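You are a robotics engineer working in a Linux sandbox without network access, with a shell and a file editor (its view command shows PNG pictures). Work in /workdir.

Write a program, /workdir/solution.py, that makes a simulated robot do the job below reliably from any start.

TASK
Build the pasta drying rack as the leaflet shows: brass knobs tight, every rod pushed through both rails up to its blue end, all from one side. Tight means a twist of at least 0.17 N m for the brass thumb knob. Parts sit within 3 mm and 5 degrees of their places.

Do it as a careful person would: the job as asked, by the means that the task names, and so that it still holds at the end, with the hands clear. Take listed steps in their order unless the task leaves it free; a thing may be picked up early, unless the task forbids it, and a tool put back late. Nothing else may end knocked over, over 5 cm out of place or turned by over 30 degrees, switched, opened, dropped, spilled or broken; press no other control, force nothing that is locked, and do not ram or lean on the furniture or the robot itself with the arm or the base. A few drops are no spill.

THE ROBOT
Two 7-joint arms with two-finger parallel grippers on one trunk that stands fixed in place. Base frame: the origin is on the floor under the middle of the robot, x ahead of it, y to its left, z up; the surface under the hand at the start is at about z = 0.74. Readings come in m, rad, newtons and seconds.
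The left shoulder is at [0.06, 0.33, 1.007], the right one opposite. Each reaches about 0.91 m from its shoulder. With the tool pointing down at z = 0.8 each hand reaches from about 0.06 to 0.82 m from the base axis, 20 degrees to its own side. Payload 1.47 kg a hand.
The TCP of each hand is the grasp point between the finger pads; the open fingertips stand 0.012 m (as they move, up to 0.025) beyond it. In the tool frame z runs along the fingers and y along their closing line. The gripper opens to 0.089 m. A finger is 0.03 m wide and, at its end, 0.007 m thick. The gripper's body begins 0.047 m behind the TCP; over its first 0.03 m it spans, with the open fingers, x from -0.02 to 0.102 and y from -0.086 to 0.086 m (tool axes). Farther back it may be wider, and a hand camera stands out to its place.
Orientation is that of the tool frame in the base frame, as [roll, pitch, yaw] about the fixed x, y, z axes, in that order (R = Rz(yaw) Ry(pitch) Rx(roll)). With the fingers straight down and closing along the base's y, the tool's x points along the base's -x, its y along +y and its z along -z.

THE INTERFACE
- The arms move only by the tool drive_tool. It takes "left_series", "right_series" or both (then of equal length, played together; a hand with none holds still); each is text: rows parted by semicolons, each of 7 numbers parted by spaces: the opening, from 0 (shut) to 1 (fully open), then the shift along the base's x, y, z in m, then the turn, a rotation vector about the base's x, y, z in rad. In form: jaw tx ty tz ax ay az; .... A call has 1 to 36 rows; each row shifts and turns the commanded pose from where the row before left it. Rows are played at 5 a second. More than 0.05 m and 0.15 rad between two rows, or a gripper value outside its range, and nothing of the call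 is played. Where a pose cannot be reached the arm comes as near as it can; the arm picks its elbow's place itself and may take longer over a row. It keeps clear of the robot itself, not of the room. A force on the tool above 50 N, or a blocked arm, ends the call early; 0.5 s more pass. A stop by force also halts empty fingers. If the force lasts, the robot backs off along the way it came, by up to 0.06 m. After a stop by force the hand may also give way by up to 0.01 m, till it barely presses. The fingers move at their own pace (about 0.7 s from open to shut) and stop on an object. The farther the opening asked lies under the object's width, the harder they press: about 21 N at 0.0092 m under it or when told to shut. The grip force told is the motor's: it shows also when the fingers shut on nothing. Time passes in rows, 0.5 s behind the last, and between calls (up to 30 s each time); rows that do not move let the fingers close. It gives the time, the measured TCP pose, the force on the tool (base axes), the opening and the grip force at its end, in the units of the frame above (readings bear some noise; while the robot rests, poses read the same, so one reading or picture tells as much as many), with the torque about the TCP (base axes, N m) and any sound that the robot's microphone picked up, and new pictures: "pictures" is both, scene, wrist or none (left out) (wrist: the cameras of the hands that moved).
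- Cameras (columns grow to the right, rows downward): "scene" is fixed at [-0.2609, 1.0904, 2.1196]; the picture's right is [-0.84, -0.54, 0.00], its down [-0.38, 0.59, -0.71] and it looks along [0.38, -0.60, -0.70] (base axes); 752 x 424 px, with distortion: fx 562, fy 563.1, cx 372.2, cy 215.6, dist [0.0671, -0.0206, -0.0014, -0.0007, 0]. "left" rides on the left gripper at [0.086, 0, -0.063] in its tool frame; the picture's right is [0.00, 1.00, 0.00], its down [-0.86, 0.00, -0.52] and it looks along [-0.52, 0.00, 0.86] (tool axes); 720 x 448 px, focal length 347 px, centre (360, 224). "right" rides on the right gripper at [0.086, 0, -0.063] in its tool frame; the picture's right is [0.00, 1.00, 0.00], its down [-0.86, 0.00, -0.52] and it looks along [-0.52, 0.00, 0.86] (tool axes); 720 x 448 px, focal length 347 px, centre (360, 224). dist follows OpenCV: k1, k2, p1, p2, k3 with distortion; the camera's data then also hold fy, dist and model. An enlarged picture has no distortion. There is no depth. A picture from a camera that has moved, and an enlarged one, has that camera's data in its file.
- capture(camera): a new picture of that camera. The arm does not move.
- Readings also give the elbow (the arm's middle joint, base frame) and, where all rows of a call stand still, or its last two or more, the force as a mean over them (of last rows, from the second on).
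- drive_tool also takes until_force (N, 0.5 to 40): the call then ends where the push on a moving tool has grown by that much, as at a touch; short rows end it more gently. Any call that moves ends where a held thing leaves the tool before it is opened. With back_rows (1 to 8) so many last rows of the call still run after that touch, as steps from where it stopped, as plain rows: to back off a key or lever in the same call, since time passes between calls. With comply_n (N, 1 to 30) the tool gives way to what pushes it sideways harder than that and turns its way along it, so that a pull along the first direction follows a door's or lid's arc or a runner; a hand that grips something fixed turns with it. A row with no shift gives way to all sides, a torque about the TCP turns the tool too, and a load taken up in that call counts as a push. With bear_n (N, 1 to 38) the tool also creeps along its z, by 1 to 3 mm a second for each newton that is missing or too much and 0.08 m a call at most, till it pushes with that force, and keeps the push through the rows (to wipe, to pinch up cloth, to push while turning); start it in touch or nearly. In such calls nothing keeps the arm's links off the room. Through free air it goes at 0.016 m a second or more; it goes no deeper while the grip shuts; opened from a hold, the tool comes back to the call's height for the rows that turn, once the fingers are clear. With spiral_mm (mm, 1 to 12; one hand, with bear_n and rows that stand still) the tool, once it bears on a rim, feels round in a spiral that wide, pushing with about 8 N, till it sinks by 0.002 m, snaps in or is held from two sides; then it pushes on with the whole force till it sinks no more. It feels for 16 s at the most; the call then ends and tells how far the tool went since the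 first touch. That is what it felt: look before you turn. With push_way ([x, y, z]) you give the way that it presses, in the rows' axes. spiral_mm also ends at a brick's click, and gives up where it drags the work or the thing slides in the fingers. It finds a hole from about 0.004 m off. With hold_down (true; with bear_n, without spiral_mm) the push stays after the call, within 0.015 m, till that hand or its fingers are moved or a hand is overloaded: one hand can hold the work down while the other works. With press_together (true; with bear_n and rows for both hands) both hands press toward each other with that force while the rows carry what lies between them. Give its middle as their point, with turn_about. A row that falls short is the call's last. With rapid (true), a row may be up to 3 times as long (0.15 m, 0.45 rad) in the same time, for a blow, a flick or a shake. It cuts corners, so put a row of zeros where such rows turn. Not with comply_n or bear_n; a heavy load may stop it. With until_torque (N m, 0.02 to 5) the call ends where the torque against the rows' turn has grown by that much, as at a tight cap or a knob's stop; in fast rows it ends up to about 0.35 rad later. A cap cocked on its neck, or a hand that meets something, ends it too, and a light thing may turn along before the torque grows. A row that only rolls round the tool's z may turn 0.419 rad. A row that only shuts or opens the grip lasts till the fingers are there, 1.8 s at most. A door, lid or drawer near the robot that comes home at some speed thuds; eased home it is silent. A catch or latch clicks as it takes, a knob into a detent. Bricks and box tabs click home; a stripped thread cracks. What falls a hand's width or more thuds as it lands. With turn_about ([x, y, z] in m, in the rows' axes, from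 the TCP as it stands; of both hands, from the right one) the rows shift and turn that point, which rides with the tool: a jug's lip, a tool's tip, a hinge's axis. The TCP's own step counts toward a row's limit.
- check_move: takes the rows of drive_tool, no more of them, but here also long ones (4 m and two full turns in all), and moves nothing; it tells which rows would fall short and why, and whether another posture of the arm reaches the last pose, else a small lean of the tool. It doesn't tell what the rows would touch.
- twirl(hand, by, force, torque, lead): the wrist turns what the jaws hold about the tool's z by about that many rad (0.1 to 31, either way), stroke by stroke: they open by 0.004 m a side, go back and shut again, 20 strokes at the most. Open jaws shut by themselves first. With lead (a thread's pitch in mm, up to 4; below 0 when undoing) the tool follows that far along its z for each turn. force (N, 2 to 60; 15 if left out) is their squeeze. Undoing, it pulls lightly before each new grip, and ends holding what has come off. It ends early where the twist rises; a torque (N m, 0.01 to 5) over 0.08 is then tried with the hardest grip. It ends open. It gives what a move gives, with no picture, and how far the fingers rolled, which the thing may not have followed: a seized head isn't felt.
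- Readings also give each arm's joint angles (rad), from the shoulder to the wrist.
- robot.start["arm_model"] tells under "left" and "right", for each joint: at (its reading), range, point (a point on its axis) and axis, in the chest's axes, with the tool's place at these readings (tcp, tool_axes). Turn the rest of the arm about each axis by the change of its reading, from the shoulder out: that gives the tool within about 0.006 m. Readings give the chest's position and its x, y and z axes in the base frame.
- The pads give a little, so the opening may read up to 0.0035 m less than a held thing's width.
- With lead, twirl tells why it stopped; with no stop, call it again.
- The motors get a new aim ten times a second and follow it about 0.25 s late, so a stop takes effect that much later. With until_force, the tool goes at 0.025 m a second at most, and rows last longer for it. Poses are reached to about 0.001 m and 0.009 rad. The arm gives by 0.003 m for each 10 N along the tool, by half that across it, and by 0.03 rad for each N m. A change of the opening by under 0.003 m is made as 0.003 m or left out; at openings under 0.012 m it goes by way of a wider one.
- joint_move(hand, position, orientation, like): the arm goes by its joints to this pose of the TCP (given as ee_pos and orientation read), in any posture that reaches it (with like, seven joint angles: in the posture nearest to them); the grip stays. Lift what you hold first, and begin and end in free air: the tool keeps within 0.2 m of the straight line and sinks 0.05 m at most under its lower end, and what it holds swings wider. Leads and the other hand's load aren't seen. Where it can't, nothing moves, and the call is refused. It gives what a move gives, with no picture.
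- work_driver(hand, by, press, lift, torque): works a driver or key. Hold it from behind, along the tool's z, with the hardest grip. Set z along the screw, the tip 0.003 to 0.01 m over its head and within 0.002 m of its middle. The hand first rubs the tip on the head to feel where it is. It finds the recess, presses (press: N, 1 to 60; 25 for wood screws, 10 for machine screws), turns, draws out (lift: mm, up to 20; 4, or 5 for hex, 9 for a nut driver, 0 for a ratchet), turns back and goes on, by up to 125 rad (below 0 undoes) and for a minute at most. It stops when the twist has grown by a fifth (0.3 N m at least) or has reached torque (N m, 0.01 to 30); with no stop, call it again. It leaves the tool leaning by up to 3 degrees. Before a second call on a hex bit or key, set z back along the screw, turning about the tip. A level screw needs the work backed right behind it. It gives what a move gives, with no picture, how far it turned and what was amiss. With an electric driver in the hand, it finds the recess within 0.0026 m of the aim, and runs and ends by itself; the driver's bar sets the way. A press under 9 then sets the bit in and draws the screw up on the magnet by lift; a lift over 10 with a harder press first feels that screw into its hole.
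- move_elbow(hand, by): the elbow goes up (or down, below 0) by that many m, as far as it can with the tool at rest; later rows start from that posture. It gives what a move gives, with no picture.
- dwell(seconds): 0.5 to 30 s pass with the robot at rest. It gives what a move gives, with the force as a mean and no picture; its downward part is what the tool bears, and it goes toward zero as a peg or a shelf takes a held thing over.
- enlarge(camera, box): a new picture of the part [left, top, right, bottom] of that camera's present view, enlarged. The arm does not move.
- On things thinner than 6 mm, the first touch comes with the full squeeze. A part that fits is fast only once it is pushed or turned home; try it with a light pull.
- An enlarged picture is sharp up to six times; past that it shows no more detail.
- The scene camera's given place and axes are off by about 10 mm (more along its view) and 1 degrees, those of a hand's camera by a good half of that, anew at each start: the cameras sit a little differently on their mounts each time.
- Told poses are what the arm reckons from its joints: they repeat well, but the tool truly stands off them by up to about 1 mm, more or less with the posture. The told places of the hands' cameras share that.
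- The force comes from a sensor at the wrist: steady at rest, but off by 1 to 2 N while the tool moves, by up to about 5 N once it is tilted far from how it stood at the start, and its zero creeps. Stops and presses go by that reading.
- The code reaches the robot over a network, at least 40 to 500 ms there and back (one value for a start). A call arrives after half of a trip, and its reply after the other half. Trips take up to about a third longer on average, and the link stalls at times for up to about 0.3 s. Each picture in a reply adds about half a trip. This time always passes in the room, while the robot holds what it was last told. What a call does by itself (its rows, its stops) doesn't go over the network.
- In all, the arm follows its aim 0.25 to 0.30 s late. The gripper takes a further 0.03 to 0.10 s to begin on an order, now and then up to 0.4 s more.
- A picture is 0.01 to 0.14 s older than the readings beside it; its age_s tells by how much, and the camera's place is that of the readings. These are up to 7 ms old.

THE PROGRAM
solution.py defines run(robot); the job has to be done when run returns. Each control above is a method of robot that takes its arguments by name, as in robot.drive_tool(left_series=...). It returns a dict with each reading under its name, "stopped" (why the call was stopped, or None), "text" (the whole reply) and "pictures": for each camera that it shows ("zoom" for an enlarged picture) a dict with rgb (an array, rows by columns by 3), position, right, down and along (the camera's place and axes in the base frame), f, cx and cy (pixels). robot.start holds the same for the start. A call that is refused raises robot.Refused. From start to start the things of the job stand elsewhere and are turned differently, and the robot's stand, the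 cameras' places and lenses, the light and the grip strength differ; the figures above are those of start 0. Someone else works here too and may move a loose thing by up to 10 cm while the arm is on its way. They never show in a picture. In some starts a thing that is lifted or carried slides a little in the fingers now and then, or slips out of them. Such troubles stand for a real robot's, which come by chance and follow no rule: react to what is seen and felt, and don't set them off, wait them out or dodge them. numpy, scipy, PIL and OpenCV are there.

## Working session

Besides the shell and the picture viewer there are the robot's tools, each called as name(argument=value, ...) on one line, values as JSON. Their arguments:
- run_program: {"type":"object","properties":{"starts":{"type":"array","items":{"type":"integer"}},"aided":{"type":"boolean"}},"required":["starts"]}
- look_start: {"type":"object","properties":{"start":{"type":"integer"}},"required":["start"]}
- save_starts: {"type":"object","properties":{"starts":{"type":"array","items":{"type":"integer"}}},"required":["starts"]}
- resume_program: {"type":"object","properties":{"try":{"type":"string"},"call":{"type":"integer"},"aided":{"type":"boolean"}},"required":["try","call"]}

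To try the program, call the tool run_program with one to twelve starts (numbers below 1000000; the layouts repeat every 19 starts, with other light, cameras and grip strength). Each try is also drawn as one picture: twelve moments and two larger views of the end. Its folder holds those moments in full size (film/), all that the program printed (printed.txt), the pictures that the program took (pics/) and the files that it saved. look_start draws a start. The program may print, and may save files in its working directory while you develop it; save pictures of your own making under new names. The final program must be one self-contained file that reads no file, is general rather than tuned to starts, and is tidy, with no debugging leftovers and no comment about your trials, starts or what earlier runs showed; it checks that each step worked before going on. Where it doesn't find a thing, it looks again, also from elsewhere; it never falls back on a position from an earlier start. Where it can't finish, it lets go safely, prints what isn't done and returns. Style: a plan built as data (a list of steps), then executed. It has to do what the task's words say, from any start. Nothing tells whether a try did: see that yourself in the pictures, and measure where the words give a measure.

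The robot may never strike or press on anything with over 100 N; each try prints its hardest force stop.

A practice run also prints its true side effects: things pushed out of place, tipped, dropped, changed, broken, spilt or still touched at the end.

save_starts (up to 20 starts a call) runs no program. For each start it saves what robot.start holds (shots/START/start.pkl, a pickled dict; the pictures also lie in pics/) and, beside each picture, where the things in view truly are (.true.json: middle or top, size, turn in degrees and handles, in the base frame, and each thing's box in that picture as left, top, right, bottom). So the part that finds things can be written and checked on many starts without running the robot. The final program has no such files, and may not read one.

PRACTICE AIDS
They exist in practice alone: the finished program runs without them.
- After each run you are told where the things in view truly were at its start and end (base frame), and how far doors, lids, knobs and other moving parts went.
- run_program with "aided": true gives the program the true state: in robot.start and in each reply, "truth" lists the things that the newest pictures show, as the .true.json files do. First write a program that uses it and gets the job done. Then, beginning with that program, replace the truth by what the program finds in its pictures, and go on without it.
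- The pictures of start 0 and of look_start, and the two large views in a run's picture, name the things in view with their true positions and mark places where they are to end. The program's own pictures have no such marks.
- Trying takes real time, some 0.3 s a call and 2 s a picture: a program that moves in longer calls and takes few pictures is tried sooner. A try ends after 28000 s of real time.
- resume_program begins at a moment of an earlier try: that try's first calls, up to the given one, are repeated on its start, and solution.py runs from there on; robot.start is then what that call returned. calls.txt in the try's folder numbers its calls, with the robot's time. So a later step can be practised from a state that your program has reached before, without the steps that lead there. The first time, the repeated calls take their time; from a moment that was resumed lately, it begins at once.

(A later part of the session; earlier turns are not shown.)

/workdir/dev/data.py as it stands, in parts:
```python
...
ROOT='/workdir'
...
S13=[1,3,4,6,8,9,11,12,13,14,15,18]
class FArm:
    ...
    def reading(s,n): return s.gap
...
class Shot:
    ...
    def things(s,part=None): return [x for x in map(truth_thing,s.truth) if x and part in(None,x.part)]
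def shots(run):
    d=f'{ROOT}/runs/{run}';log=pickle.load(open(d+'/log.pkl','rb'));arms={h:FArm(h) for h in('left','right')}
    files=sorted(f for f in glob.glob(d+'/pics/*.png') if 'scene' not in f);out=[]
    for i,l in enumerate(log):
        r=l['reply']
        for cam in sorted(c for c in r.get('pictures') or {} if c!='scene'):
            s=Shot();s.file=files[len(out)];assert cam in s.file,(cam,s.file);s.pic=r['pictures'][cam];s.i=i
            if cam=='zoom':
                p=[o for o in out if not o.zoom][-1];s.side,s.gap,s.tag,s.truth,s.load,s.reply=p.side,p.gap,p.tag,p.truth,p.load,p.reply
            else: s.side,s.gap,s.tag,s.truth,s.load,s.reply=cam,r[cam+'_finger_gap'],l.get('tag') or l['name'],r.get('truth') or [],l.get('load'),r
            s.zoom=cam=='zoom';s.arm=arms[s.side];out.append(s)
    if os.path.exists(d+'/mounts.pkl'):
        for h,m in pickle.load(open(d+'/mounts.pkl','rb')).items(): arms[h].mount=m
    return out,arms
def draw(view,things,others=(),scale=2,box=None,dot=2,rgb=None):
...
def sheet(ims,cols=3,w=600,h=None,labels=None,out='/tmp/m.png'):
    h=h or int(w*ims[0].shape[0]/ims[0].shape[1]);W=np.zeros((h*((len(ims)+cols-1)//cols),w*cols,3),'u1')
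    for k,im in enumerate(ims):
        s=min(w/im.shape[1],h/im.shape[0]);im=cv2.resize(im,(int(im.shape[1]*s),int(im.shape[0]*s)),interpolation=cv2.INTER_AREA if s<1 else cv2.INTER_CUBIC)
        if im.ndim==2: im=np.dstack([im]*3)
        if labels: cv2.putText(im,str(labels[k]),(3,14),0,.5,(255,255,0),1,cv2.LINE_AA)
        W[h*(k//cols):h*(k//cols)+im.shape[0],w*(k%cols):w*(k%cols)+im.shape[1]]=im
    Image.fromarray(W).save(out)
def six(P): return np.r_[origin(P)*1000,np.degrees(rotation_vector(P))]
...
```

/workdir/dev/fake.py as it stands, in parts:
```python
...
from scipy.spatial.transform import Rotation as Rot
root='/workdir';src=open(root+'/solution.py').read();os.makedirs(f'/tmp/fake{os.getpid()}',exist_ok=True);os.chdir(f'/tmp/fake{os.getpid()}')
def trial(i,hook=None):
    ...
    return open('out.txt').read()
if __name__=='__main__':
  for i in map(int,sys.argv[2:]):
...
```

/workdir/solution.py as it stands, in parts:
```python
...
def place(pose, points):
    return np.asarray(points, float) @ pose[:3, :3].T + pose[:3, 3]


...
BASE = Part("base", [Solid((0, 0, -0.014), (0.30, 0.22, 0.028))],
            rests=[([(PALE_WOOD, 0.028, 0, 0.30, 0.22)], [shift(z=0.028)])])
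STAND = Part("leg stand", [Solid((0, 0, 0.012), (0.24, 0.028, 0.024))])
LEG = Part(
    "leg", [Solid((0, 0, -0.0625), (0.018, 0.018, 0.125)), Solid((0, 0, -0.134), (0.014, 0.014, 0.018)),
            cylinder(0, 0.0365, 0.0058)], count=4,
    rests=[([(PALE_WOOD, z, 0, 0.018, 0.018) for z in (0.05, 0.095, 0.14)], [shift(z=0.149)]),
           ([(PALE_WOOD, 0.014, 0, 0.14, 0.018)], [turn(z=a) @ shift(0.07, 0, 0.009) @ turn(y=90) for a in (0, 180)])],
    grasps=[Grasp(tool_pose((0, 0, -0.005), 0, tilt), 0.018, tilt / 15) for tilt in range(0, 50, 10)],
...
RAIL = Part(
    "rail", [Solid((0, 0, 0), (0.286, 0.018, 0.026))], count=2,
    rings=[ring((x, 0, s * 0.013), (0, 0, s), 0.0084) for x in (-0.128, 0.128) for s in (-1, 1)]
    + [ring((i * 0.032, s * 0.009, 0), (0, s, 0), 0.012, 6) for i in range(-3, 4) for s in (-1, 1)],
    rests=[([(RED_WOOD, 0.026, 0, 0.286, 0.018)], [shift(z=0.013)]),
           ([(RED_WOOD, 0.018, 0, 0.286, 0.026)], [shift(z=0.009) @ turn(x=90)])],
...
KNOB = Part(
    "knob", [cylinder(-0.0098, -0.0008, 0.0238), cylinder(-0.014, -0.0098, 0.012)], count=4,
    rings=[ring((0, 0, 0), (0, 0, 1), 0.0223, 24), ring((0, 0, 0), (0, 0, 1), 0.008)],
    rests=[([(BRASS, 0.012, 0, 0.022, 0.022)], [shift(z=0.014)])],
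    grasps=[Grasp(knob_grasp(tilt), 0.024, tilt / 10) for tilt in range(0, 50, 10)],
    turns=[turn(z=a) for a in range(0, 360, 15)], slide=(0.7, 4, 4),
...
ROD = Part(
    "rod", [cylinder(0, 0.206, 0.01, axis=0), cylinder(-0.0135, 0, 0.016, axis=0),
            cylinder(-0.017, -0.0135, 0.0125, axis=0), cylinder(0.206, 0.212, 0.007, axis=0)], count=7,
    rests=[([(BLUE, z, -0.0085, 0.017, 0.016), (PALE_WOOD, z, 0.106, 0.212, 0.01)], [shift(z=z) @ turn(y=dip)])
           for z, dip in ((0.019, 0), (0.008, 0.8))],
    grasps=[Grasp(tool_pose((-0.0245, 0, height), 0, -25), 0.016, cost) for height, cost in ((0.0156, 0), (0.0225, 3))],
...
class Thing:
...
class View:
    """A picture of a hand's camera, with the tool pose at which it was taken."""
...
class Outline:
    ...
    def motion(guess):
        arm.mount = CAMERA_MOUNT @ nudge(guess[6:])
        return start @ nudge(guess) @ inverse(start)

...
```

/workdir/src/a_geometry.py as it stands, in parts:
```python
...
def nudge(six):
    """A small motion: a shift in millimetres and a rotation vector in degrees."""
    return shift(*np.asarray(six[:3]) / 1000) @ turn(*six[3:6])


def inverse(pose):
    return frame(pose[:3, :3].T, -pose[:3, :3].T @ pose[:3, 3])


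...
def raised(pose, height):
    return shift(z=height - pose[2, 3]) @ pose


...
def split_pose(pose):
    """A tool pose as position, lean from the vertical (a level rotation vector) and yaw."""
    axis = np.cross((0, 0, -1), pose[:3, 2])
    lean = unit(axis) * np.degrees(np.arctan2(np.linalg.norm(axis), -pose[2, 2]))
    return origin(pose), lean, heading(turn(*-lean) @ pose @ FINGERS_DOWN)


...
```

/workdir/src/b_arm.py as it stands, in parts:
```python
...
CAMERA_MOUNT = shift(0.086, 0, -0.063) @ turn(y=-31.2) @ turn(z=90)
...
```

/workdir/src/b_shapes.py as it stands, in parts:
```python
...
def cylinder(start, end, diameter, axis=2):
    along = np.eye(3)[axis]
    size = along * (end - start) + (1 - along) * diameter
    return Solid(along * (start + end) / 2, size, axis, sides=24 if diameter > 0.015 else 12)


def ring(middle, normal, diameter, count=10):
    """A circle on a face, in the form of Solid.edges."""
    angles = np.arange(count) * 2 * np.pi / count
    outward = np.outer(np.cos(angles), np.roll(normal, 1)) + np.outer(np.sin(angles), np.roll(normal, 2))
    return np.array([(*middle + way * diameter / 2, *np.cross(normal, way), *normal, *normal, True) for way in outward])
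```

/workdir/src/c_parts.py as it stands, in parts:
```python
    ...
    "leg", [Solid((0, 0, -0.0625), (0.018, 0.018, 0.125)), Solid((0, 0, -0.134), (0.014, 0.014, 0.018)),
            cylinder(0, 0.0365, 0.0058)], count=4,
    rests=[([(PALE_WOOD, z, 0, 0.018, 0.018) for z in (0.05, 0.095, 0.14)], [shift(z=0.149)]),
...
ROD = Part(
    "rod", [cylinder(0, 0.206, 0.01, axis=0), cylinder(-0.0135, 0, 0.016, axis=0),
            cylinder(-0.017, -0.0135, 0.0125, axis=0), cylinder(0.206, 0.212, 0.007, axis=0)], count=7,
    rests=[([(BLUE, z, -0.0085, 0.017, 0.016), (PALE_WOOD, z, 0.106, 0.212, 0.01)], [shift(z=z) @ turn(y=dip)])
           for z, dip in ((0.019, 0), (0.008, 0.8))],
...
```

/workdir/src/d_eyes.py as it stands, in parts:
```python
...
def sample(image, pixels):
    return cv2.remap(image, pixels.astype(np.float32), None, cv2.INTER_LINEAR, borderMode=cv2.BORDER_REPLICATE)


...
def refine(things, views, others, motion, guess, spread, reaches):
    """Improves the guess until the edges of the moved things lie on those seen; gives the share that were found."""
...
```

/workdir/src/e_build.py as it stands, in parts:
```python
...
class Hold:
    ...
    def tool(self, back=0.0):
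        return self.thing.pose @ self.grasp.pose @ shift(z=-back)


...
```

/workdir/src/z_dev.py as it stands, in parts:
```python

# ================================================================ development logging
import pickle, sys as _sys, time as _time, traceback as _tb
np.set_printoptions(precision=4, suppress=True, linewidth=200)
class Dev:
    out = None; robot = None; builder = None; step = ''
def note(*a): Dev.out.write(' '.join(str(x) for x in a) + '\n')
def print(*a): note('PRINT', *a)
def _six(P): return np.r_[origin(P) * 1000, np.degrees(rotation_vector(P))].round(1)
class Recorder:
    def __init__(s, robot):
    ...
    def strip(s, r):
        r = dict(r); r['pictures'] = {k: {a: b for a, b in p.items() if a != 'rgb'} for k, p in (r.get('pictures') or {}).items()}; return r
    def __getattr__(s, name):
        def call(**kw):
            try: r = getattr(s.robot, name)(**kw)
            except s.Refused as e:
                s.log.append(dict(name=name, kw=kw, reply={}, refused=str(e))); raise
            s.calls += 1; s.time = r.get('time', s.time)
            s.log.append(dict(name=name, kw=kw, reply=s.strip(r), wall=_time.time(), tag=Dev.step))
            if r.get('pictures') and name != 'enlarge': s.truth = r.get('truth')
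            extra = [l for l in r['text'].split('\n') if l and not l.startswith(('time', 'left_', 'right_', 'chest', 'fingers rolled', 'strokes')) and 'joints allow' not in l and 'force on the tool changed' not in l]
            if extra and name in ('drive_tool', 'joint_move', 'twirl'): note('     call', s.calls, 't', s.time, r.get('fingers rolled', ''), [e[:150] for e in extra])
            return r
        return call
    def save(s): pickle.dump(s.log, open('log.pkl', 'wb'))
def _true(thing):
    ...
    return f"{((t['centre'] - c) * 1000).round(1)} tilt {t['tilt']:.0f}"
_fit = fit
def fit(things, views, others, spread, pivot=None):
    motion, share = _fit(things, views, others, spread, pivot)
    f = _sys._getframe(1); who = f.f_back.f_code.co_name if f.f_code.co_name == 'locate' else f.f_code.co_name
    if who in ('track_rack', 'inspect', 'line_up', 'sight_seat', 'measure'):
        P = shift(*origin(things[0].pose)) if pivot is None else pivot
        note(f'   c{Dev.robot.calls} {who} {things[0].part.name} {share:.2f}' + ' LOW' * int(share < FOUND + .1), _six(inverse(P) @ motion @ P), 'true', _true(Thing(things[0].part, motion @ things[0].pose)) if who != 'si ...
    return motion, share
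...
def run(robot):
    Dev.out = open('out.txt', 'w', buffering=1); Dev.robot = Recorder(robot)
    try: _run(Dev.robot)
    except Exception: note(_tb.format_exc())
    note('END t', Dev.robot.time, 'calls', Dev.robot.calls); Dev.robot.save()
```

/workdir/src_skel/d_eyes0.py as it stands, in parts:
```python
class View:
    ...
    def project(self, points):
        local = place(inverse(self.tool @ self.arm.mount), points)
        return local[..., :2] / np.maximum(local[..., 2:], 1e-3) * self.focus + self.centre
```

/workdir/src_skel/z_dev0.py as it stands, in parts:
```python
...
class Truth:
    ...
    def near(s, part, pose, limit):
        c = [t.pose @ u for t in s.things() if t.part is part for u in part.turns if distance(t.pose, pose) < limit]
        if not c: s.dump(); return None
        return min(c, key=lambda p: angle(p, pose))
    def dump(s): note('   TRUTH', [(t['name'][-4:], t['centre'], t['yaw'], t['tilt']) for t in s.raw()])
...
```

```bash
cd /workdir; cut -c1-150 runs/014_start21/out.txt | grep -v TRUTH | egrep '===|push|PRINT|call |find|cal ' | head -50;  cut -c1-150 runs/014_start21/out.txt | awk '/mount knob \(1, -1\)/{f=1} f' | head -24
```

```text
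=== get_ready  t 0 call 0
=== find_base  t 9.2 call 4
=== calibrate left t 9.2 call 4
   cal left 0.97 [-1.5  2.4  7.9 -0.3  0.7 -0.3] [-0.3  1.6  0.8] tilt 0
=== calibrate right t 30.8 call 14
   cal right 0.96 [ 0.   2.8 -8.  -0.   0.2  0.7] [-0.2 -0.8 -0.5] tilt 0
=== survey  t 55.8 call 25
   find rod 7 of 7 11s [[0.697, -0.333, 0.758], [0.611, -0.332, 0.758], [0.655, -0.332, 0.759], [0.526, -0.332, 0.757], [0.571, -0.332, 0.758], [0.486
   find leg 4 of 4 11s [[0.627, 0.342, 0.826], [0.689, 0.343, 0.825], [0.509, 0.343, 0.825], [0.567, 0.342, 0.825]]
   find rail 2 of 2 7s [[0.538, 0.21, 0.754], [0.595, 0.132, 0.752]]
   find knob 4 of 4 3s [[0.55, 0.452, 0.749], [0.816, 0.173, 0.75], [0.432, 0.316, 0.749], [0.805, 0.308, 0.749]]
=== draw_in  t 94.0 call 42
=== mount leg (1, -1) t 94.0 call 42
   push home [-0.3  0.4 -2.7 -0.3  0.1  0.2] free
=== mount leg (1, 1) t 147.7 call 56
   push home [-0.2  0.3 -1.4 -0.2 -0.   0.2] free
=== mount leg (-1, -1) t 173.1 call 70
   push home [ 0.2  0.6 -1.5 -0.1 -0.2 -0.1] free
=== mount leg (-1, 1) t 198.9 call 84
   push MISSED [ 0.1 -0.6 14.4 -0.2  0.   0.1] touch
   push home [ 0.6 -0.4 -0.7  0.3 -0.1 -0.1] touch
=== mount rail -1 t 234.3 call 104
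   push home [-0.1  0.3 -2.  -0.   0.1  0.1] free
=== mount rail 1 t 263.9 call 120
   push home [-0.4  0.5 -1.2  0.1 -0.2 -0.2] touch
=== mount knob (1, -1) t 302.9 call 140
   push MISSED [-0.3 -0.4  5.   0.1  0.2 -0.1] touch
   push MISSED [-0.9 -0.1  3.6 -0.1 -0.1  0.5] touch
   push MISSED [-1.   0.6 22.1  0.4  0.8 -0. ] touch
   push MISSED [-0.3  0.4 18.6  0.1  0.2  0.3] touch
   push MISSED [-1.5  1.3 20.1  0.1  0.8  0. ] touch
   push MISSED [-0.8 -0.1 15.4  0.1  0.   0.4] touch
   push MISSED [-1.2  0.3 20.7  0.1  0.8 -0.2] touch
   push MISSED [-1.9 -0.2 20.1  0.3  0.3  0.2] touch
PRINT Trouble in mount: the knob does not go in
     call 194 t 377.7  ['stopped in row 14 (left hand): the held thing left the tool; the commanded pose is now the measured one']
   find rod 7 of 7 18s [[0.571, -0.332, 0.758], [0.611, -0.332, 0.759], [0.697, -0.333, 0.757], [0.527, -0.331, 0.759], [0.655, -0.333, 0.758], [0.486
   find leg 0 of 0 0s []
   find rail 0 of 0 0s []
   find knob 3 of 4 3s [[0.551, 0.449, 0.75], [0.806, 0.308, 0.749], [0.817, 0.173, 0.749]]
   find rod 7 of 7 16s [[0.527, -0.331, 0.759], [0.57, -0.333, 0.759], [0.611, -0.332, 0.76], [0.697, -0.333, 0.759], [0.655, -0.333, 0.759], [0.486, 
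   find leg 0 of 0 0s []
   find rail 0 of 0 0s []
   find knob 3 of 4 5s [[0.806, 0.308, 0.748], [0.551, 0.449, 0.749], [0.816, 0.173, 0.75]]
   push MISSED [ 0.  -0.1 -4.4  0.   0.2  0. ] free
   push MISSED [-0.2  0.1 -3.7 -0.  -0.1  0. ] free
   push MISSED [-0.3 -0.4 -3.4 -0.1 -0.1 -0.1] free
   push MISSED [ 0.1  0.2 -3.4 -0.1 -0.1 -0.1] free
   push MISSED [-0.   0.4 -3.9 -0.   0.4 -0.1] free
   push MISSED [-0.3  0.3 -3.4  0.  -0.1  0.5] free
=== mount knob (1, -1) t 302.9 call 140
   hold left [0.432 0.316 0.749] cost 3.0 lean [  8. -29.] roll 18 13
   c142 inspect knob 0.82 [ 0.7 -0.3  2.1  0.   0.1  0. ] true [-0.4  2.4 -2.4] tilt 0
   c148 line_up knob 0.85 [0.  0.2 0.3 0.1 0.9 0. ] true [-0.9  3.  -2.9] tilt 1
   c148 track_rack base 0.82 [-2.4 -1.4 -1.7  0.1  0.2 -0.4] true [1.6 2.7 1.7] tilt 0
   c148 sight_seat leg 0.81 [ 0.   0.1 -0.   0.1 -0.2 -0. ] true 
   push MISSED [-0.3 -0.4  5.   0.1  0.2 -0.1] touch
   c154 line_up knob 0.88 [ 0.5 -0.  -0.4 -0.   1.6  0. ] true [-0.6  3.1 -1.8] tilt 1
   c154 track_rack base 0.80 [ 0.   0.3 -1.3 -0.2  0.1 -0.1] true [1.6 2.5 1.3] tilt 0
   c154 sight_seat leg 0.65 LOW [ 0.2 -0.3  0.   0.1 -0.  -0. ] true 
   push MISSED [-0.9 -0.1  3.6 -0.1 -0.1  0.5] touch
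   c160 line_up knob 0.91 [ 0.4  0.  -0.2 -0.   1.9  0. ] true [-1.1  2.7 -2.2] tilt 1
   c160 track_rack base 0.79 [ 0.2  0.2 -1.9 -0.1  0.2  0.3] true [1.4 2.3 1.9] tilt 0
   c160 sight_seat leg 0.64 LOW [ 0.1 -0.3 -0.  -0.   0.  -0. ] true 
   push MISSED [-1.   0.6 22.1  0.4  0.8 -0. ] touch
   c166 line_up knob 0.91 [ 0.3  0.   0.5 -0.   1.9  0. ] true [-0.9  3.1 -2. ] tilt 1
   c166 track_rack base 0.63 LOW [-0.3  2.9  1.1  0.1 -0.2  0.3] true [ 1.6 -0.7 -1.1] tilt 0
   c166 sight_seat leg 0.63 LOW [-2.3  0.5  0.2  0.  -0.   0. ] true 
   push MISSED [-0.3  0.4 18.6  0.1  0.2  0.3] touch
   c172 line_up knob 0.90 [ 0.4 -0.  -0.  -0.   1.4 -0. ] true [-0.2  2.9 -2.2] tilt 1
   c172 track_rack base 0.62 LOW [ 2.1 -4.9 -0.6 -0.2  0.2  0.7] true [-0.4  4.3  0.6] tilt 0
   c172 sight_seat leg 0.34 LOW [ 0.8  3.4  0.   0.1 -0.  -0. ] true 
   push MISSED [-1.5  1.3 20.1  0.1  0.8  0. ] touch
   c178 line_up knob 0.89 [ 0.4 -0.   0.5 -0.1  1.4  0. ] true [-1.   2.6 -1.4] tilt 0
```

```bash
cd /workdir; python3 - <<'EOF'
p='src/z_dev.py';s=open(p).read()
s=s.replace("""    def save(s): pickle.dump(s.log, open('log.pkl', 'wb'))""","""    def save(s): pickle.dump(s.log, open('log.pkl', 'wb')); pickle.dump(Dev.fits, open('fits.pkl', 'wb'))""")
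s=s.replace("step = ''\n","step = ''; fits = []; troubles = 0\n",1)
s=s.replace("""_fit = fit
""","""_vinit = View.__init__
def _view(self, picture, arm): _vinit(self, picture, arm); self.call = Dev.robot.calls; self.gap = float(arm.reading('finger_gap'))
View.__init__ = _view
_fit = fit
""")
s=s.replace("""    if who in ('track_rack', 'inspect', 'line_up', 'sight_seat', 'measure'):
""","""    if who != '<genexpr>' and who != 'find':
        Dev.fits.append(dict(who=who, step=Dev.step, things=[(t.part.name, t.pose) for t in things], others=[(t.part.name, t.pose) for t in others], views=[(v.call, v.arm.side, v.gap) for v in views], mount=views[0].arm.mount, spread=np.array(spread), pivot=pivot, motion=motion, share=share, call=Dev.robot.calls))
""")
s=s.replace("""def print(*a): note('PRINT', *a)""","""def print(*a):
    note('PRINT', *a); Dev.troubles += 1
    if Dev.troubles > 6: raise SystemError('too many troubles')""")
s=s.replace("""        def call(**kw):
""","""        def call(**kw):
            if s.time > TIME_LIMIT: raise SystemError('time limit')
""")
s=s.replace("class Dev:","TIME_LIMIT = 1400\nclass Dev:")
open(p,'w').write(s)
EOF
cat > dev/replay.py <<'EOF'
# replays a recorded try through its own program (with the present dev layer); writes /tmp/replay/RUN/{out.txt,fits.pkl}
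import sys,os,pickle,glob,types,numpy as np
from PIL import Image
def pictures(d):
    log=pickle.load(open(d+'/log.pkl','rb'));files=sorted((f for f in glob.glob(d+'/pics/*.png') if 'scene' not in f),key=lambda f:(int(os.path.basename(f).split('_')[0]),f));k=0
    for l in log:
        for cam in sorted(c for c in l['reply'].get('pictures') or {} if c!='scene'):
            assert cam in files[k],(cam,files[k]);l['reply']['pictures'][cam]['file']=files[k];k+=1
    return log
def load(r):
    r=dict(r);r['pictures']={c:{**p,'rgb':np.array(Image.open(p['file']).convert('RGB'))} for c,p in (r.get('pictures') or {}).items() if 'file' in p};return r
class Replay:
    class Refused(Exception): pass
    def __init__(s,d,stop=10**9): s.log=pictures(d);s.i=0;s.start=load(s.log[0]['reply']);s.stop=stop
    def __getattr__(s,name):
        def call(**kw):
            s.i+=1
            if s.i>min(s.stop,len(s.log)-1): raise SystemError('replay over')
            l=s.log[s.i];assert l['name']==name,(s.i,l['name'],name)
            if 'refused' in l: raise s.Refused(l['refused'])
            return load(l['reply'])
        return call
def program(d):
    src=open(d+'/solution.py').read().split('# ================================================================ dev')[0]+open('/workdir/src/z_dev.py').read().replace('TIME_LIMIT = 1400','TIME_LIMIT = 1e9').replace('troubles > 6','troubles > 99')
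    m=types.ModuleType('sol');sys.modules['sol']=m;exec(compile(src,'prog.py','exec'),m.__dict__);return m
if __name__=='__main__':
    d='/workdir/runs/'+sys.argv[1];o='/tmp/replay/'+sys.argv[1];os.makedirs(o,exist_ok=True);os.chdir(o)
    program(d).run(Replay(d,*map(int,sys.argv[2:])));os.system(f'cp fits.pkl {d}/')
EOF
cat >> dev/data.py <<'EOF'
import replay
PARTS={p.name:p for p in(BASE,STAND,LEG,RAIL,KNOB,ROD)}
class Run:
    def __init__(s,name):
        s.name=name;s.d=f'{ROOT}/runs/{name}';s.log=[l for l in replay.pictures(s.d) if 'refused' not in l];s.fits=[types.SimpleNamespace(**f) for f in pickle.load(open(s.d+'/fits.pkl','rb'))];s.arms={h:FArm(h) for h in('left','right')}
        for f in s.fits:
            f.run=s;f.things=[Thing(PARTS[n],p) for n,p in f.things];f.others=[Thing(PARTS[n],p) for n,p in f.others];f.part=f.things[0].part;s.arms[f.views[0][1]].mount=f.mount
    def view(s,call,side=None,gap=None):
        r=replay.load(s.log[call]['reply']);cam=list(r['pictures'])[0];side=side or (cam if cam!='zoom' else s.log[call]['kw']['camera']);a=s.arms[side]
        a.gap=gap if gap is not None else s.log[call-(cam=='zoom')]['reply'][side+'_finger_gap'];v=View(r['pictures'][cam],a);v.rgb=r['pictures'][cam]['rgb'];return v
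    def views(s,f): return [s.view(*v) for v in f.views]
    def truth(s,call):
        while s.log[call]['name']=='enlarge' or not s.log[call]['reply'].get('pictures'): call-=1
        return s.log[call]['reply'].get('truth') or []
    def error(s,call,thing):
        c=place(thing.pose,{LEG:(0,0,-.053),KNOB:(0,0,-.007),ROD:(.0975,0,0),RAIL:(0,0,0),BASE:(0,0,-.014)}[thing.part])
        t=min((t for t in s.truth(call) if thing.part.name in t['name']),key=lambda t:np.linalg.norm(t['centre']-c),default=None)
        return None if t is None or np.linalg.norm(t['centre']-c)>.02 else (t['centre']-c)*1000
def moved(f): return [Thing(t.part,f.motion@t.pose) for t in f.things]
def runs(batch): return [Run(os.path.basename(d)) for d in sorted(glob.glob(f'{ROOT}/runs/{batch}_*')) if os.path.exists(d+'/fits.pkl')]
EOF
(python3 dev/replay.py 014_start34 & (python3 dev/replay.py 014_start21 160; python3 dev/replay.py 014_start29 190); wait); tail -n 2 /tmp/replay/*/out.txt;  cut -c1-150 runs/014_start34/out.txt | awk '/mount rod 1 /{f=1} f' | egrep '===|push|PRINT|measure|call ' | tail -n +10 | cut -c1-110
```

```text
==> /tmp/replay/014_start21/out.txt <==

END t 333.9 calls 160

==> /tmp/replay/014_start29/out.txt <==

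END t 381.4 calls 190

==> /tmp/replay/014_start34/out.txt <==
PRINT The rack is built.
END t 1870.1 calls 786
PRINT Trouble in mount: the rod does not go in
   push home [ 2.3 -0.3  0.5 -0.2 -0.2 -0.4] free
   c481 measure rod 0.81 [-4.2 -0.6  0.8 -0.  -0.3  0. ] true [ 0.8  1.6 -2.8] tilt 90
=== mount rod 0 t 1200.6 call 481
   push MISSED [-38.4   0.2   0.4  -0.    0.1  -0.1] touch
   push home [ 1.7  0.2  0.6  0.  -0.3  0.2] free
   c501 measure rod 0.82 [-3.3 -0.6  0.7 -0.  -0.2 -0.1] true [ 0.4  0.8 -2.3] tilt 90
=== mount rod -1 t 1246.3 call 501
   push MISSED [-37.5  -0.5  -0.6   0.1   0.2  -0.4] touch
   push MISSED [-35.9  -0.1   0.2  -0.3  -0.2  -0.3] touch
   push MISSED [-40.2  -1.2   0.6  -0.4  -0.   -0.4] touch
   push MISSED [-39.2   0.5  -0.7  -0.    0.   -0.2] touch
   push MISSED [-17.8   0.5  -0.4  -0.1   0.1   0. ] touch
   push MISSED [-207.8   -0.5   -0.4   -0.1    0.4   -0. ] touch
   push MISSED [-66.7  -1.5   0.5   0.   -0.3  -0.5] touch
   push MISSED [-207.6   -0.4   -0.1    0.1    0.3   -0.2] touch
PRINT Trouble in mount: the rod does not go in
   push MISSED [-27.9  -0.1   0.6  -0.2  -0.1  -0.3] touch
   push home [ 2.3 -0.3  1.   0.1 -0.  -0.1] free
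   c596 measure rod 0.78 [-4.2 -0.3  0.8 -0.  -0.4 -0. ] true [ 1.1  1.2 -2.5] tilt 90
=== mount rod -2 t 1480.2 call 596
   push home [ 2.1  0.2  0.7  0.3 -0.3  0. ] free
   c610 measure rod 0.81 [-4.   0.5  0.5 -0.  -0.4 -0. ] true [ 0.4  0.8 -2.7] tilt 90
=== mount rod -3 t 1516.1 call 610
   push MISSED [-26.3   0.3   0.3   0.1  -0.1   0.1] touch
   push home [ 2.4  0.1  0.2 -0.3  0.2 -0.1] free
   c630 measure rod 0.81 [-4.   0.5  0.4 -0.  -0.3 -0.1] true [ 0.4  0.8 -2.2] tilt 90
=== mount rod 3 t 1565.1 call 630
   c632 measure rod 0.82 [-2.3 -0.4  0.2 -0.  -0.3 -0.2] true [ 0.2  0.6 -2.7] tilt 90
   push MISSED [ 3.6 -0.2  0.3 -0.   0.3 -0.1] free
   c639 measure rod 0.81 [-4.9 -0.4  0.4 -0.  -0.2 -0.2] true [-0.2  0.4 -2.4] tilt 90
=== mount rod 2 t 1581.4 call 639
   c641 measure rod 0.78 [-1.7 -0.3  0.3  0.1 -0.4 -0.1] true [-0.3  0.2 -2.4] tilt 90
   push MISSED [ 3.6  0.3  0.7  0.2  0.  -0.1] free
   c648 measure rod 0.80 [-5.8 -0.6  0.7  0.1 -0.6 -0.2] true [ 0.7  1.1 -3.3] tilt 90
=== mount rod 1 t 1596.0 call 648
   c650 measure rod 0.82 [-2.2 -0.5  0.4  0.1 -0.5 -0.2] true [ 0.4  0.8 -2.8] tilt 90
PRINT Trouble in mount: the rod is not between the fingers
   c674 measure rod 0.82 [-0.7 -0.3  0.9  0.1 -0.6 -0.1] true [ 0.8  1.4 -3.2] tilt 90
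=== mount rod 0 t 1652.0 call 674
   c676 measure rod 0.79 [-4.9 -0.9  0.2  0.1 -0.4  0. ] true [ 0.5 -0.3 -2.3] tilt 90
PRINT Trouble in mount: the rod is not between the fingers
   c700 measure rod 0.76 [-2.9 -0.7  0.3  0.  -0.2 -0.1] true [ 0.3  1.  -2.2] tilt 90
PRINT Trouble in mount: the rod is not between the fingers
   c724 measure rod 0.82 [-1.9 -0.5  0.3 -0.  -0.4 -0.2] true [ 0.3  0.8 -2.2] tilt 90
=== mount rod -1 t 1750.4 call 724
   c726 measure rod 0.80 [-4.  -0.5  0.6  0.1 -0.4 -0. ] true [ 0.1 -0.2 -2.4] tilt 90
PRINT Trouble in mount: the rod is not between the fingers
     call 744 t 1794.6  ['left hand out of reach, approached as far as the arm can: row 5 (row 5: joint 1 at i
PRINT Trouble in mount: the left hand can't reach its aim
   c767 measure rod 0.75 [-2.8 -0.5  0.4  0.1 -0.5  0.1] true [ 0.2  0.6 -2.2] tilt 90
   push MISSED [ 3.5 -0.3  0.9 -0.1  0.1  0. ] free
   c774 measure rod 0.77 [-5.  -0.2  0.5  0.  -0.4 -0.1] true [-0.3  0.6 -2.3] tilt 90
=== mount rod -2 t 1847.3 call 774
   c776 measure rod 0.81 [-2.5 -0.6  0.3  0.1 -0.4  0.1] true [ 0.6 -0.5 -1.6] tilt 90
   push MISSED [ 3.4  0.2  0.5 -0.1  0.3  0.1] free
   c783 measure rod 0.79 [-5.3 -0.1  0.7  0.1 -0.5 -0.3] true [ 0.1  0.  -2.2] tilt 90
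=== mount rod -3 t 1861.6 call 783
   c785 measure rod 0.80 [-0.6  0.   0.6 -0.  -0.4  0.1] true [ 0.1  0.3 -2.2] tilt 90
=== finish  t 1865.2 call 785
PRINT The rack is built.
```

```bash
cd /workdir/dev; cat > t11.py <<'EOF'
from data import *
R=Run('014_start34');ims=[]
for f in R.fits:
    if f.call in(378,632) and f.who=='measure':
        v=R.views(f)[0];near=[t for t in f.others if t.part is RAIL]
        ims.append(draw(v,f.things+near[:1],scale=10,box=place(f.things[0].pose,cube*.014-(.002,0,0)),dot=3,rgb=v.rgb))
    if f.call in(366,) and f.who=='inspect':
        v=R.views(f)[0];ims.append(draw(v,moved(f),scale=10,box=place(f.things[0].pose,cube*.012-(.004,0,0)),dot=3,rgb=v.rgb))
    if f.call in(152,287) and f.who=='line_up':
        v=R.views(f)[1];ims.append(draw(v,moved(f),scale=2,box=place(f.things[0].pose,cube*.013-(0,0,.005)),dot=3,rgb=v.rgb))
    if f.call in(299,) and f.who=='measure':
        v=R.views(f)[0];ims.append(draw(v,moved(f),scale=10,box=place(f.things[0].pose,cube*.013-(0,0,.005)),dot=3,rgb=v.rgb))
sheet(ims,3,600,600)
EOF
python3 t11.py
```

```text
(no output)
```

View /tmp/m.png

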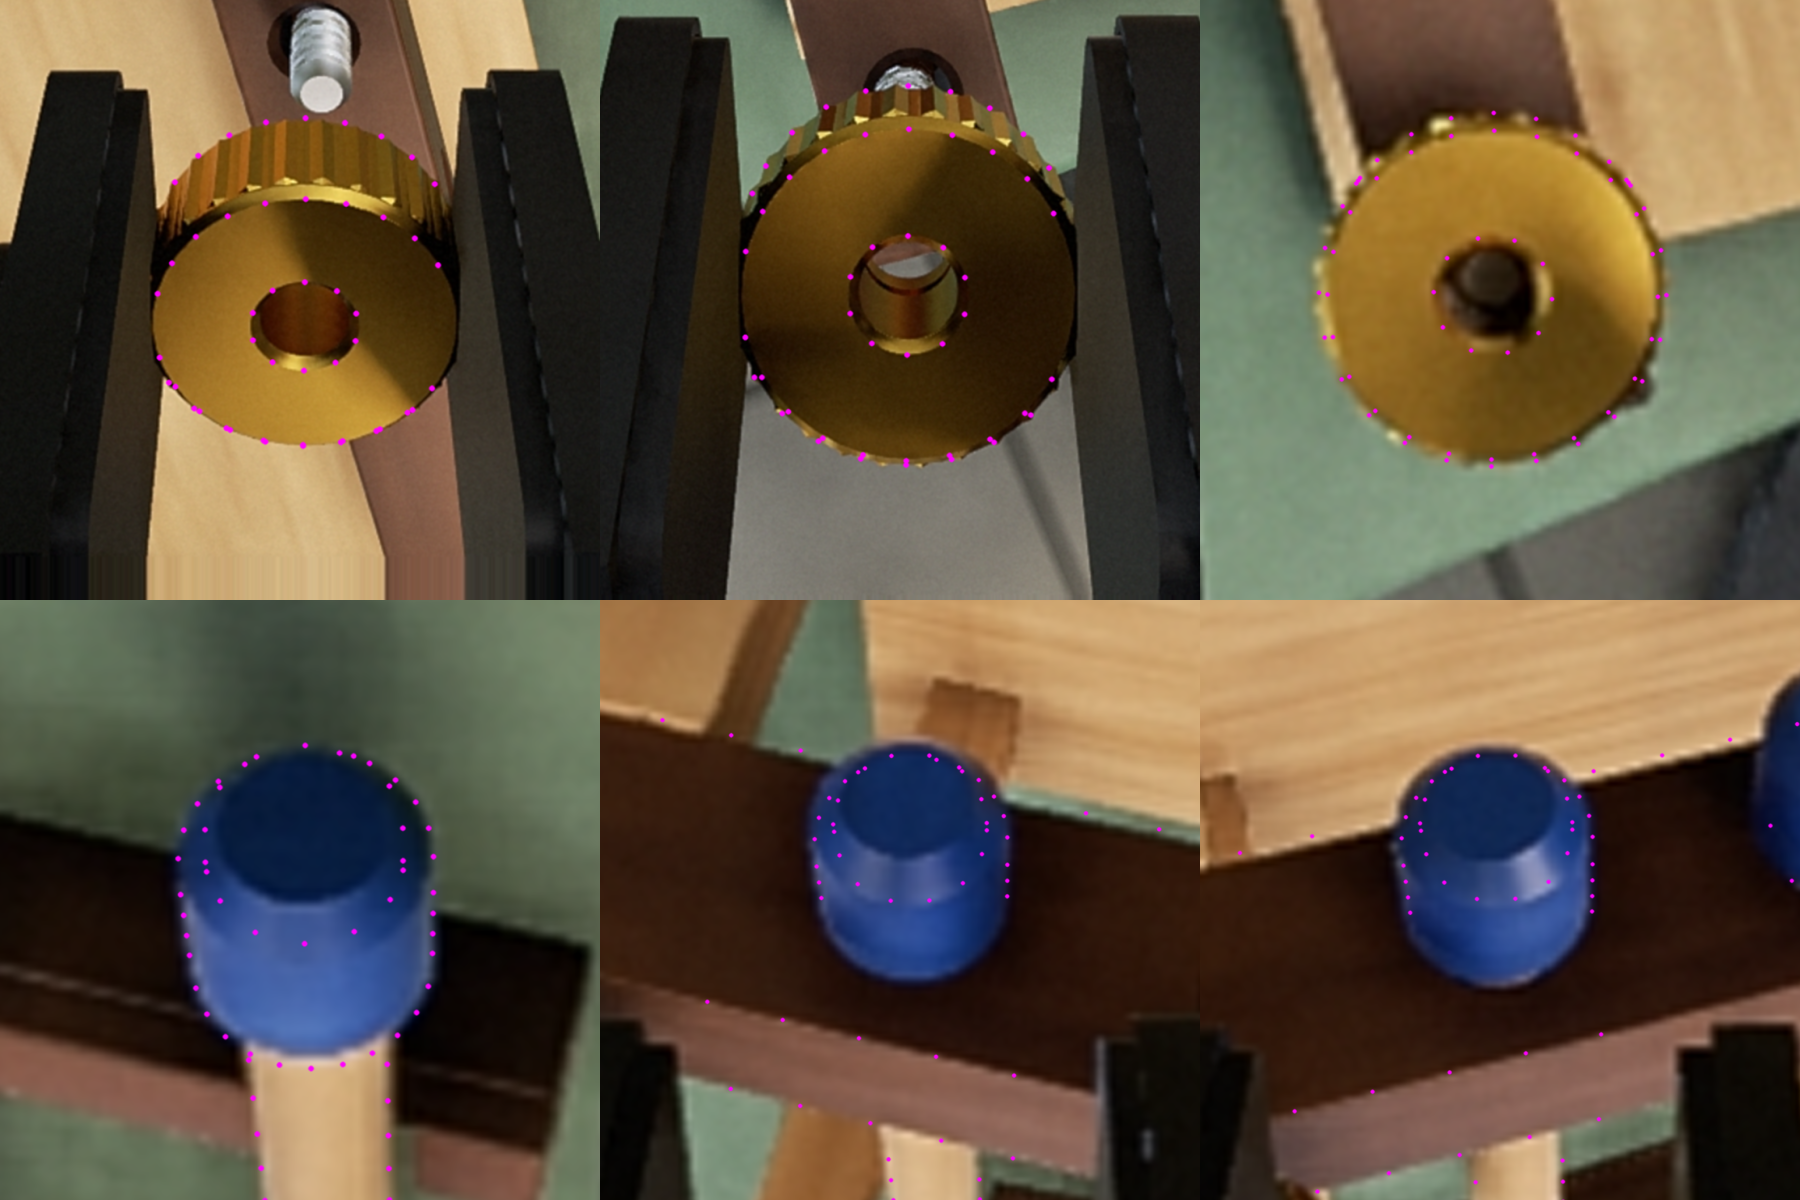

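```bash
cd /workdir; for p in leg rail knob; do echo $p; grep -h "inserted $p" runs/013_*/out.txt | sed 's/.*\(True\|False\) *\[/\1 /; s/\]//' | awk '{printf "%s%s ", $4, ($1=="True"?"":"f")}'; echo; done; cd dev; cat > t12.py <<'EOF'
from data import *
R=Run('014_start34')
def best(v,P,xs,ds,arc):
    a=np.radians(np.linspace(*arc,24));M=np.zeros((len(xs),len(ds)))
    for i,x in enumerate(xs):
        for j,d in enumerate(ds):
            g=lambda dd:sample(v.image,v.project(place(P,np.c_[np.full(24,x),np.sin(a)*dd/2,np.cos(a)*dd/2]/1000))[None])[0]
            M[i,j]=np.linalg.norm(g(d+.6)-g(d-.6),axis=1).mean()
    i,j=np.unravel_index(M.argmax(),M.shape);return round(xs[i],1),round(ds[j],1)
for f in R.fits:
    if f.who=='inspect' and f.part is ROD:
        v=R.views(f)[0];t=Thing(ROD,raised(f.things[0].pose,.759));m,s=fit([t],[v],f.others,(3,3,.01,.01,.01,1));P=m@t.pose
        print(f.call,R.error(f.call,Thing(ROD,P)).round(1),'end',best(v,P,np.arange(-20,-13,.1),np.arange(9,13,.1),(0,345)),'shoulder',best(v,P,np.arange(-4,3,.1),np.arange(14,18,.1),(-100,100)),'break',best(v,P,np.arange(-15,-10,.1),[16],(-60,60)),best(v,P,np.arange(-15,-10,.1),np.arange(14,18,.1),(90,270)))
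EOF
python3 t12.py
```

```text
leg
-0.4f -0.3 -0. -0.2 0.f -0.2f -1.7f -0.2 -0.4f -0. -0.2 0.2 -0.2f -0.1f 0.2 -0.2 17.8 17.5 -0.2f 17.5 -0.3 0.3 0.5 -0.4f 1.4 0.4 0. 14.7 0.3f 0. 17.9 -0.1 0.1 0.2f -0. 17.9 17.6 17.7 0.1 -0.2 -0.f 0.1 -0.1 -0.2 0.2 0.1 0.3 -0.3 -0.2f -0.2f -0.3 2.5 -0.2f 0.1 0.1 1.2 
rail
-0.1f -0.1 -0.2f -0. -0.f 0.3 -0.2 -0. 24.9 -0.3f 0.4 25.7 23.2 -0.7 -0. 0.1 -0. -0.1f 24.9 -0.1 0.2f -0. -0. -0.1 -0.3f -0.3f -0.1 
knob
0.3 0. 0.1 0.1 0.3 -0. -0.f 4.6 -0.1 -0.3 4.6 4.2 4. 3.8 -0.1 0.1 0.1 0.2 0.4 0.2 0.3 0.6 0.1 0.3 5.5 0.2 0.2 
366 [-0.3 -1.2  0. ] end (np.float64(-17.3), np.float64(11.3)) shoulder (np.float64(-1.3), np.float64(16.6)) break (np.float64(-14.0), 16) (np.float64(-13.7), np.float64(15.9))
380 [-0.2 -1.1 -0.2] end (np.float64(-17.2), np.float64(11.0)) shoulder (np.float64(-1.9), np.float64(16.9)) break (np.float64(-14.0), 16) (np.float64(-13.2), np.float64(16.3))
394 [-0.4 -0.7 -0.1] end (np.float64(-17.0), np.float64(11.1)) shoulder (np.float64(-1.7), np.float64(16.9)) break (np.float64(-13.8), 16) (np.float64(-13.2), np.float64(16.2))
469 [ 0.4 -1.1 -0.6] end (np.float64(-17.2), np.float64(11.4)) shoulder (np.float64(-1.2), np.float64(16.8)) break (np.float64(-13.5), 16) (np.float64(-13.3), np.float64(16.1))
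483 [-0.  -0.3 -0.2] end (np.float64(-17.2), np.float64(11.1)) shoulder (np.float64(-1.4), np.float64(16.6)) break (np.float64(-14.2), 16) (np.float64(-13.2), np.float64(16.2))
503 [-0.2 -0.8 -0.1] end (np.float64(-17.7), np.float64(11.4)) shoulder (np.float64(-1.5), np.float64(16.8)) break (np.float64(-14.1), 16) (np.float64(-13.5), np.float64(16.1))
578 [ 0.2 -1.2 -0.3] end (np.float64(-17.2), np.float64(11.2)) shoulder (np.float64(-1.5), np.float64(16.8)) break (np.float64(-13.8), 16) (np.float64(-13.1), np.float64(16.3))
598 [ 0.3 -0.  -0. ] end (np.float64(-17.3), np.float64(11.1)) shoulder (np.float64(-1.6), np.float64(16.8)) break (np.float64(-14.0), 16) (np.float64(-13.1), np.float64(16.3))
612 [-0.1 -0.5  0.1] end (np.float64(-17.3), np.float64(11.4)) shoulder (np.float64(-1.5), np.float64(16.7)) break (np.float64(-13.8), 16) (np.float64(-13.8), np.float64(15.7))
```

```bash
cd /workdir; python3 - <<'EOF'
p='/workdir/src/c_parts.py';s=open(p).read()
def rep(a,b):
    global s
    assert s.count(a)==1,(s.count(a),a)
    s=s.replace(a,b)
rep('''    "rod", [cylinder(0, 0.206, 0.01, axis=0), cylinder(-0.0135, 0, 0.016, axis=0),
            cylinder(-0.017, -0.0135, 0.0125, axis=0), cylinder(0.206, 0.212, 0.007, axis=0)], count=7,
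''','''    "rod", [cylinder(0, 0.206, 0.01, axis=0), cylinder(-0.0127, 0, 0.016, axis=0),
            cylinder(0.206, 0.212, 0.007, axis=0)], count=7, rings=[ring((-0.016, 0, 0), (-1, 0, 0), 0.0112, 16)],
''')
rep("cylinder(0, 0.0365, 0.0058)], count=4,","cylinder(0, 0.036, 0.0058)], count=4, rings=[ring((0, 0, 0.037), (0, 0, 1), 0.0043)],")
open(p,'w').write(s)
EOF
cd dev; cat > t13.py <<'EOF'
from data import *
out={}
for n in S13:
    S,arms=shots(f'013_start{n}');arm=arms['left'];res=[]
    ss=[s for s in S if s.tag=='cal' and s.side=='left'];V=[s.view() for s in ss]
    for zs in (.5,.001):
        b=ss[0].things(BASE)[0];start=b.pose
        def motion(g):
            arm.mount=CAMERA_MOUNT@nudge(g[6:]);return start@nudge(g)@inverse(start)
        sh,g=refine([b],V,[],motion,np.zeros(12),(20,20,zs,zs/5,zs/5,20,10,10,10,1,1,1),(.04,.03,.02,.014,.008,.004,.002,.0015));motion(g)
        r=[]
        for i,s in enumerate(S):
            if s.tag=='hover knob' and s.zoom and (i<2 or S[i-2].tag!='hover knob'):
                v=s.view();P0=v.tool@s.load;t=Thing(KNOB,P0)
                m,sup=fit([t],[v],[],(3,.7,4,.3,4,.01),t.pose);d=six(inverse(P0)@m@P0)
                m,sup=fit([t],[v],[],(3,.7,.001,.3,4,.01),t.pose);d2=six(inverse(P0)@m@P0)
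                r.append(f'[{d[0]:.1f} {d[2]:.1f} | {d2[0]:.1f} t{abs(split_pose(v.tool)[1]).max():.0f}]');out.setdefault(zs,[]).append([d[0],d[2],d2[0]])
        res.append(f'{sh:.2f} z{g[2]:.1f} m{g[6:9].round(1)} '+' '.join(r))
    print(n,*res,sep='\n    ')
    pickle.dump({h:a.mount for h,a in arms.items()},open(f'{ROOT}/runs/013_start{n}/mounts.pkl','wb'))
for k,v in out.items(): print(k,np.mean(v,0),np.std(v,0))
EOF
python3 t13.py
```

```text
1
    0.96 z0.0 m[5.  1.7 5.6] [-2.4 0.6 | -1.9 t8] [-1.8 0.4 | -1.3 t1]
    0.96 z-0.0 m[5.  1.5 5.6] [-2.6 0.6 | -2.1 t8] [-1.8 0.2 | -1.6 t1]
3
    0.95 z0.2 m[2.  2.7 1. ] [-2.1 0.4 | -2.0 t25] [-2.5 1.7 | -1.3 t10]
    0.95 z0.0 m[2.1 2.4 1.1] [-2.4 0.2 | -2.3 t25] [-2.7 1.4 | -1.7 t10]
4
    0.96 z-0.6 m[-4.8 -1.2 -3. ] [-0.1 1.5 | 0.6 t16] [0.2 0.6 | 0.6 t10]
    0.95 z-0.0 m[-5.  -0.4 -3.5] [0.4 2.0 | 1.4 t16] [0.7 1.0 | 1.5 t10]
6
    0.97 z-0.5 m[-1. -4.  2.] [0.2 1.3 | 1.0 t18] [1.3 -0.3 | 1.0 t0]
    0.96 z-0.0 m[-1.  -3.6  1.5] [0.5 1.8 | 1.5 t18] [1.4 0.2 | 1.7 t0]
8
    0.97 z-1.0 m[-2.9 -1.9  1.8] 
    0.94 z-0.0 m[-2.9 -0.8  0.9] 
9
    0.97 z-0.4 m[ 0.6  0.4 -2.7] [-0.3 2.9 | 0.5 t29] [1.3 0.5 | 1.8 t0]
    0.97 z-0.0 m[ 0.7  0.7 -3.1] [-0.1 3.2 | 0.8 t29] [1.4 0.8 | 2.3 t0]
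11
    0.96 z0.2 m[-1.2 -1.5 -1.9] [0.7 2.4 | 2.0 t16] [0.9 1.4 | 2.0 t9]
    0.96 z0.0 m[-1.1 -1.8 -1.7] [0.5 2.2 | 1.7 t16] [0.8 1.2 | 1.7 t9]
12
    0.96 z-1.6 m[0.6 1.2 0.4] [-2.5 0.6 | -2.3 t18] [-0.9 -0.7 | -1.4 t9]
    0.90 z-0.0 m[ 0.1  2.6 -1.1] [-1.7 2.1 | -0.7 t18] [-0.3 0.9 | 0.3 t9]
13
    0.96 z-1.1 m[ 5.5 -2.7  8.7] [1.0 0.7 | 1.4 t16] [1.0 -0.3 | 0.7 t9]
    0.93 z-0.0 m[ 5.3 -1.5  7.7] [1.7 1.8 | 2.7 t16] [1.4 1.0 | 2.2 t9]
14
    0.94 z-1.1 m[ 6.2  5.  13.8] [-0.8 1.2 | -0.2 t18] [0.2 0.3 | 0.5 t1]
    0.91 z-0.0 m[ 6.   6.7 12.9] [0.4 2.2 | 1.5 t18] [0.9 1.7 | 2.4 t1]
15
    0.97 z-1.6 m[-0.5 -2.  -2.3] [0.5 0.3 | 0.8 t9] [0.3 1.9 | 0.9 t29]
    0.90 z-0.0 m[-1.2 -0.3 -3.7] [1.1 2.2 | 2.8 t9] [1.7 2.9 | 2.6 t29]
18
    0.97 z-0.4 m[-2.7  2.1 -4.5] [-1.5 2.3 | -0.3 t19] [-1.7 0.2 | -1.5 t0]
    0.96 z-0.0 m[-2.7  2.3 -4.9] [-1.3 2.7 | -0.0 t19] [-1.7 0.6 | -1.1 t0]
0.5 [-0.4084  0.9034  0.066 ] [1.2727 0.9067 1.3275]
0.001 [-0.0821  1.5045  0.7985] [1.4372 0.8669 1.636 ]
```

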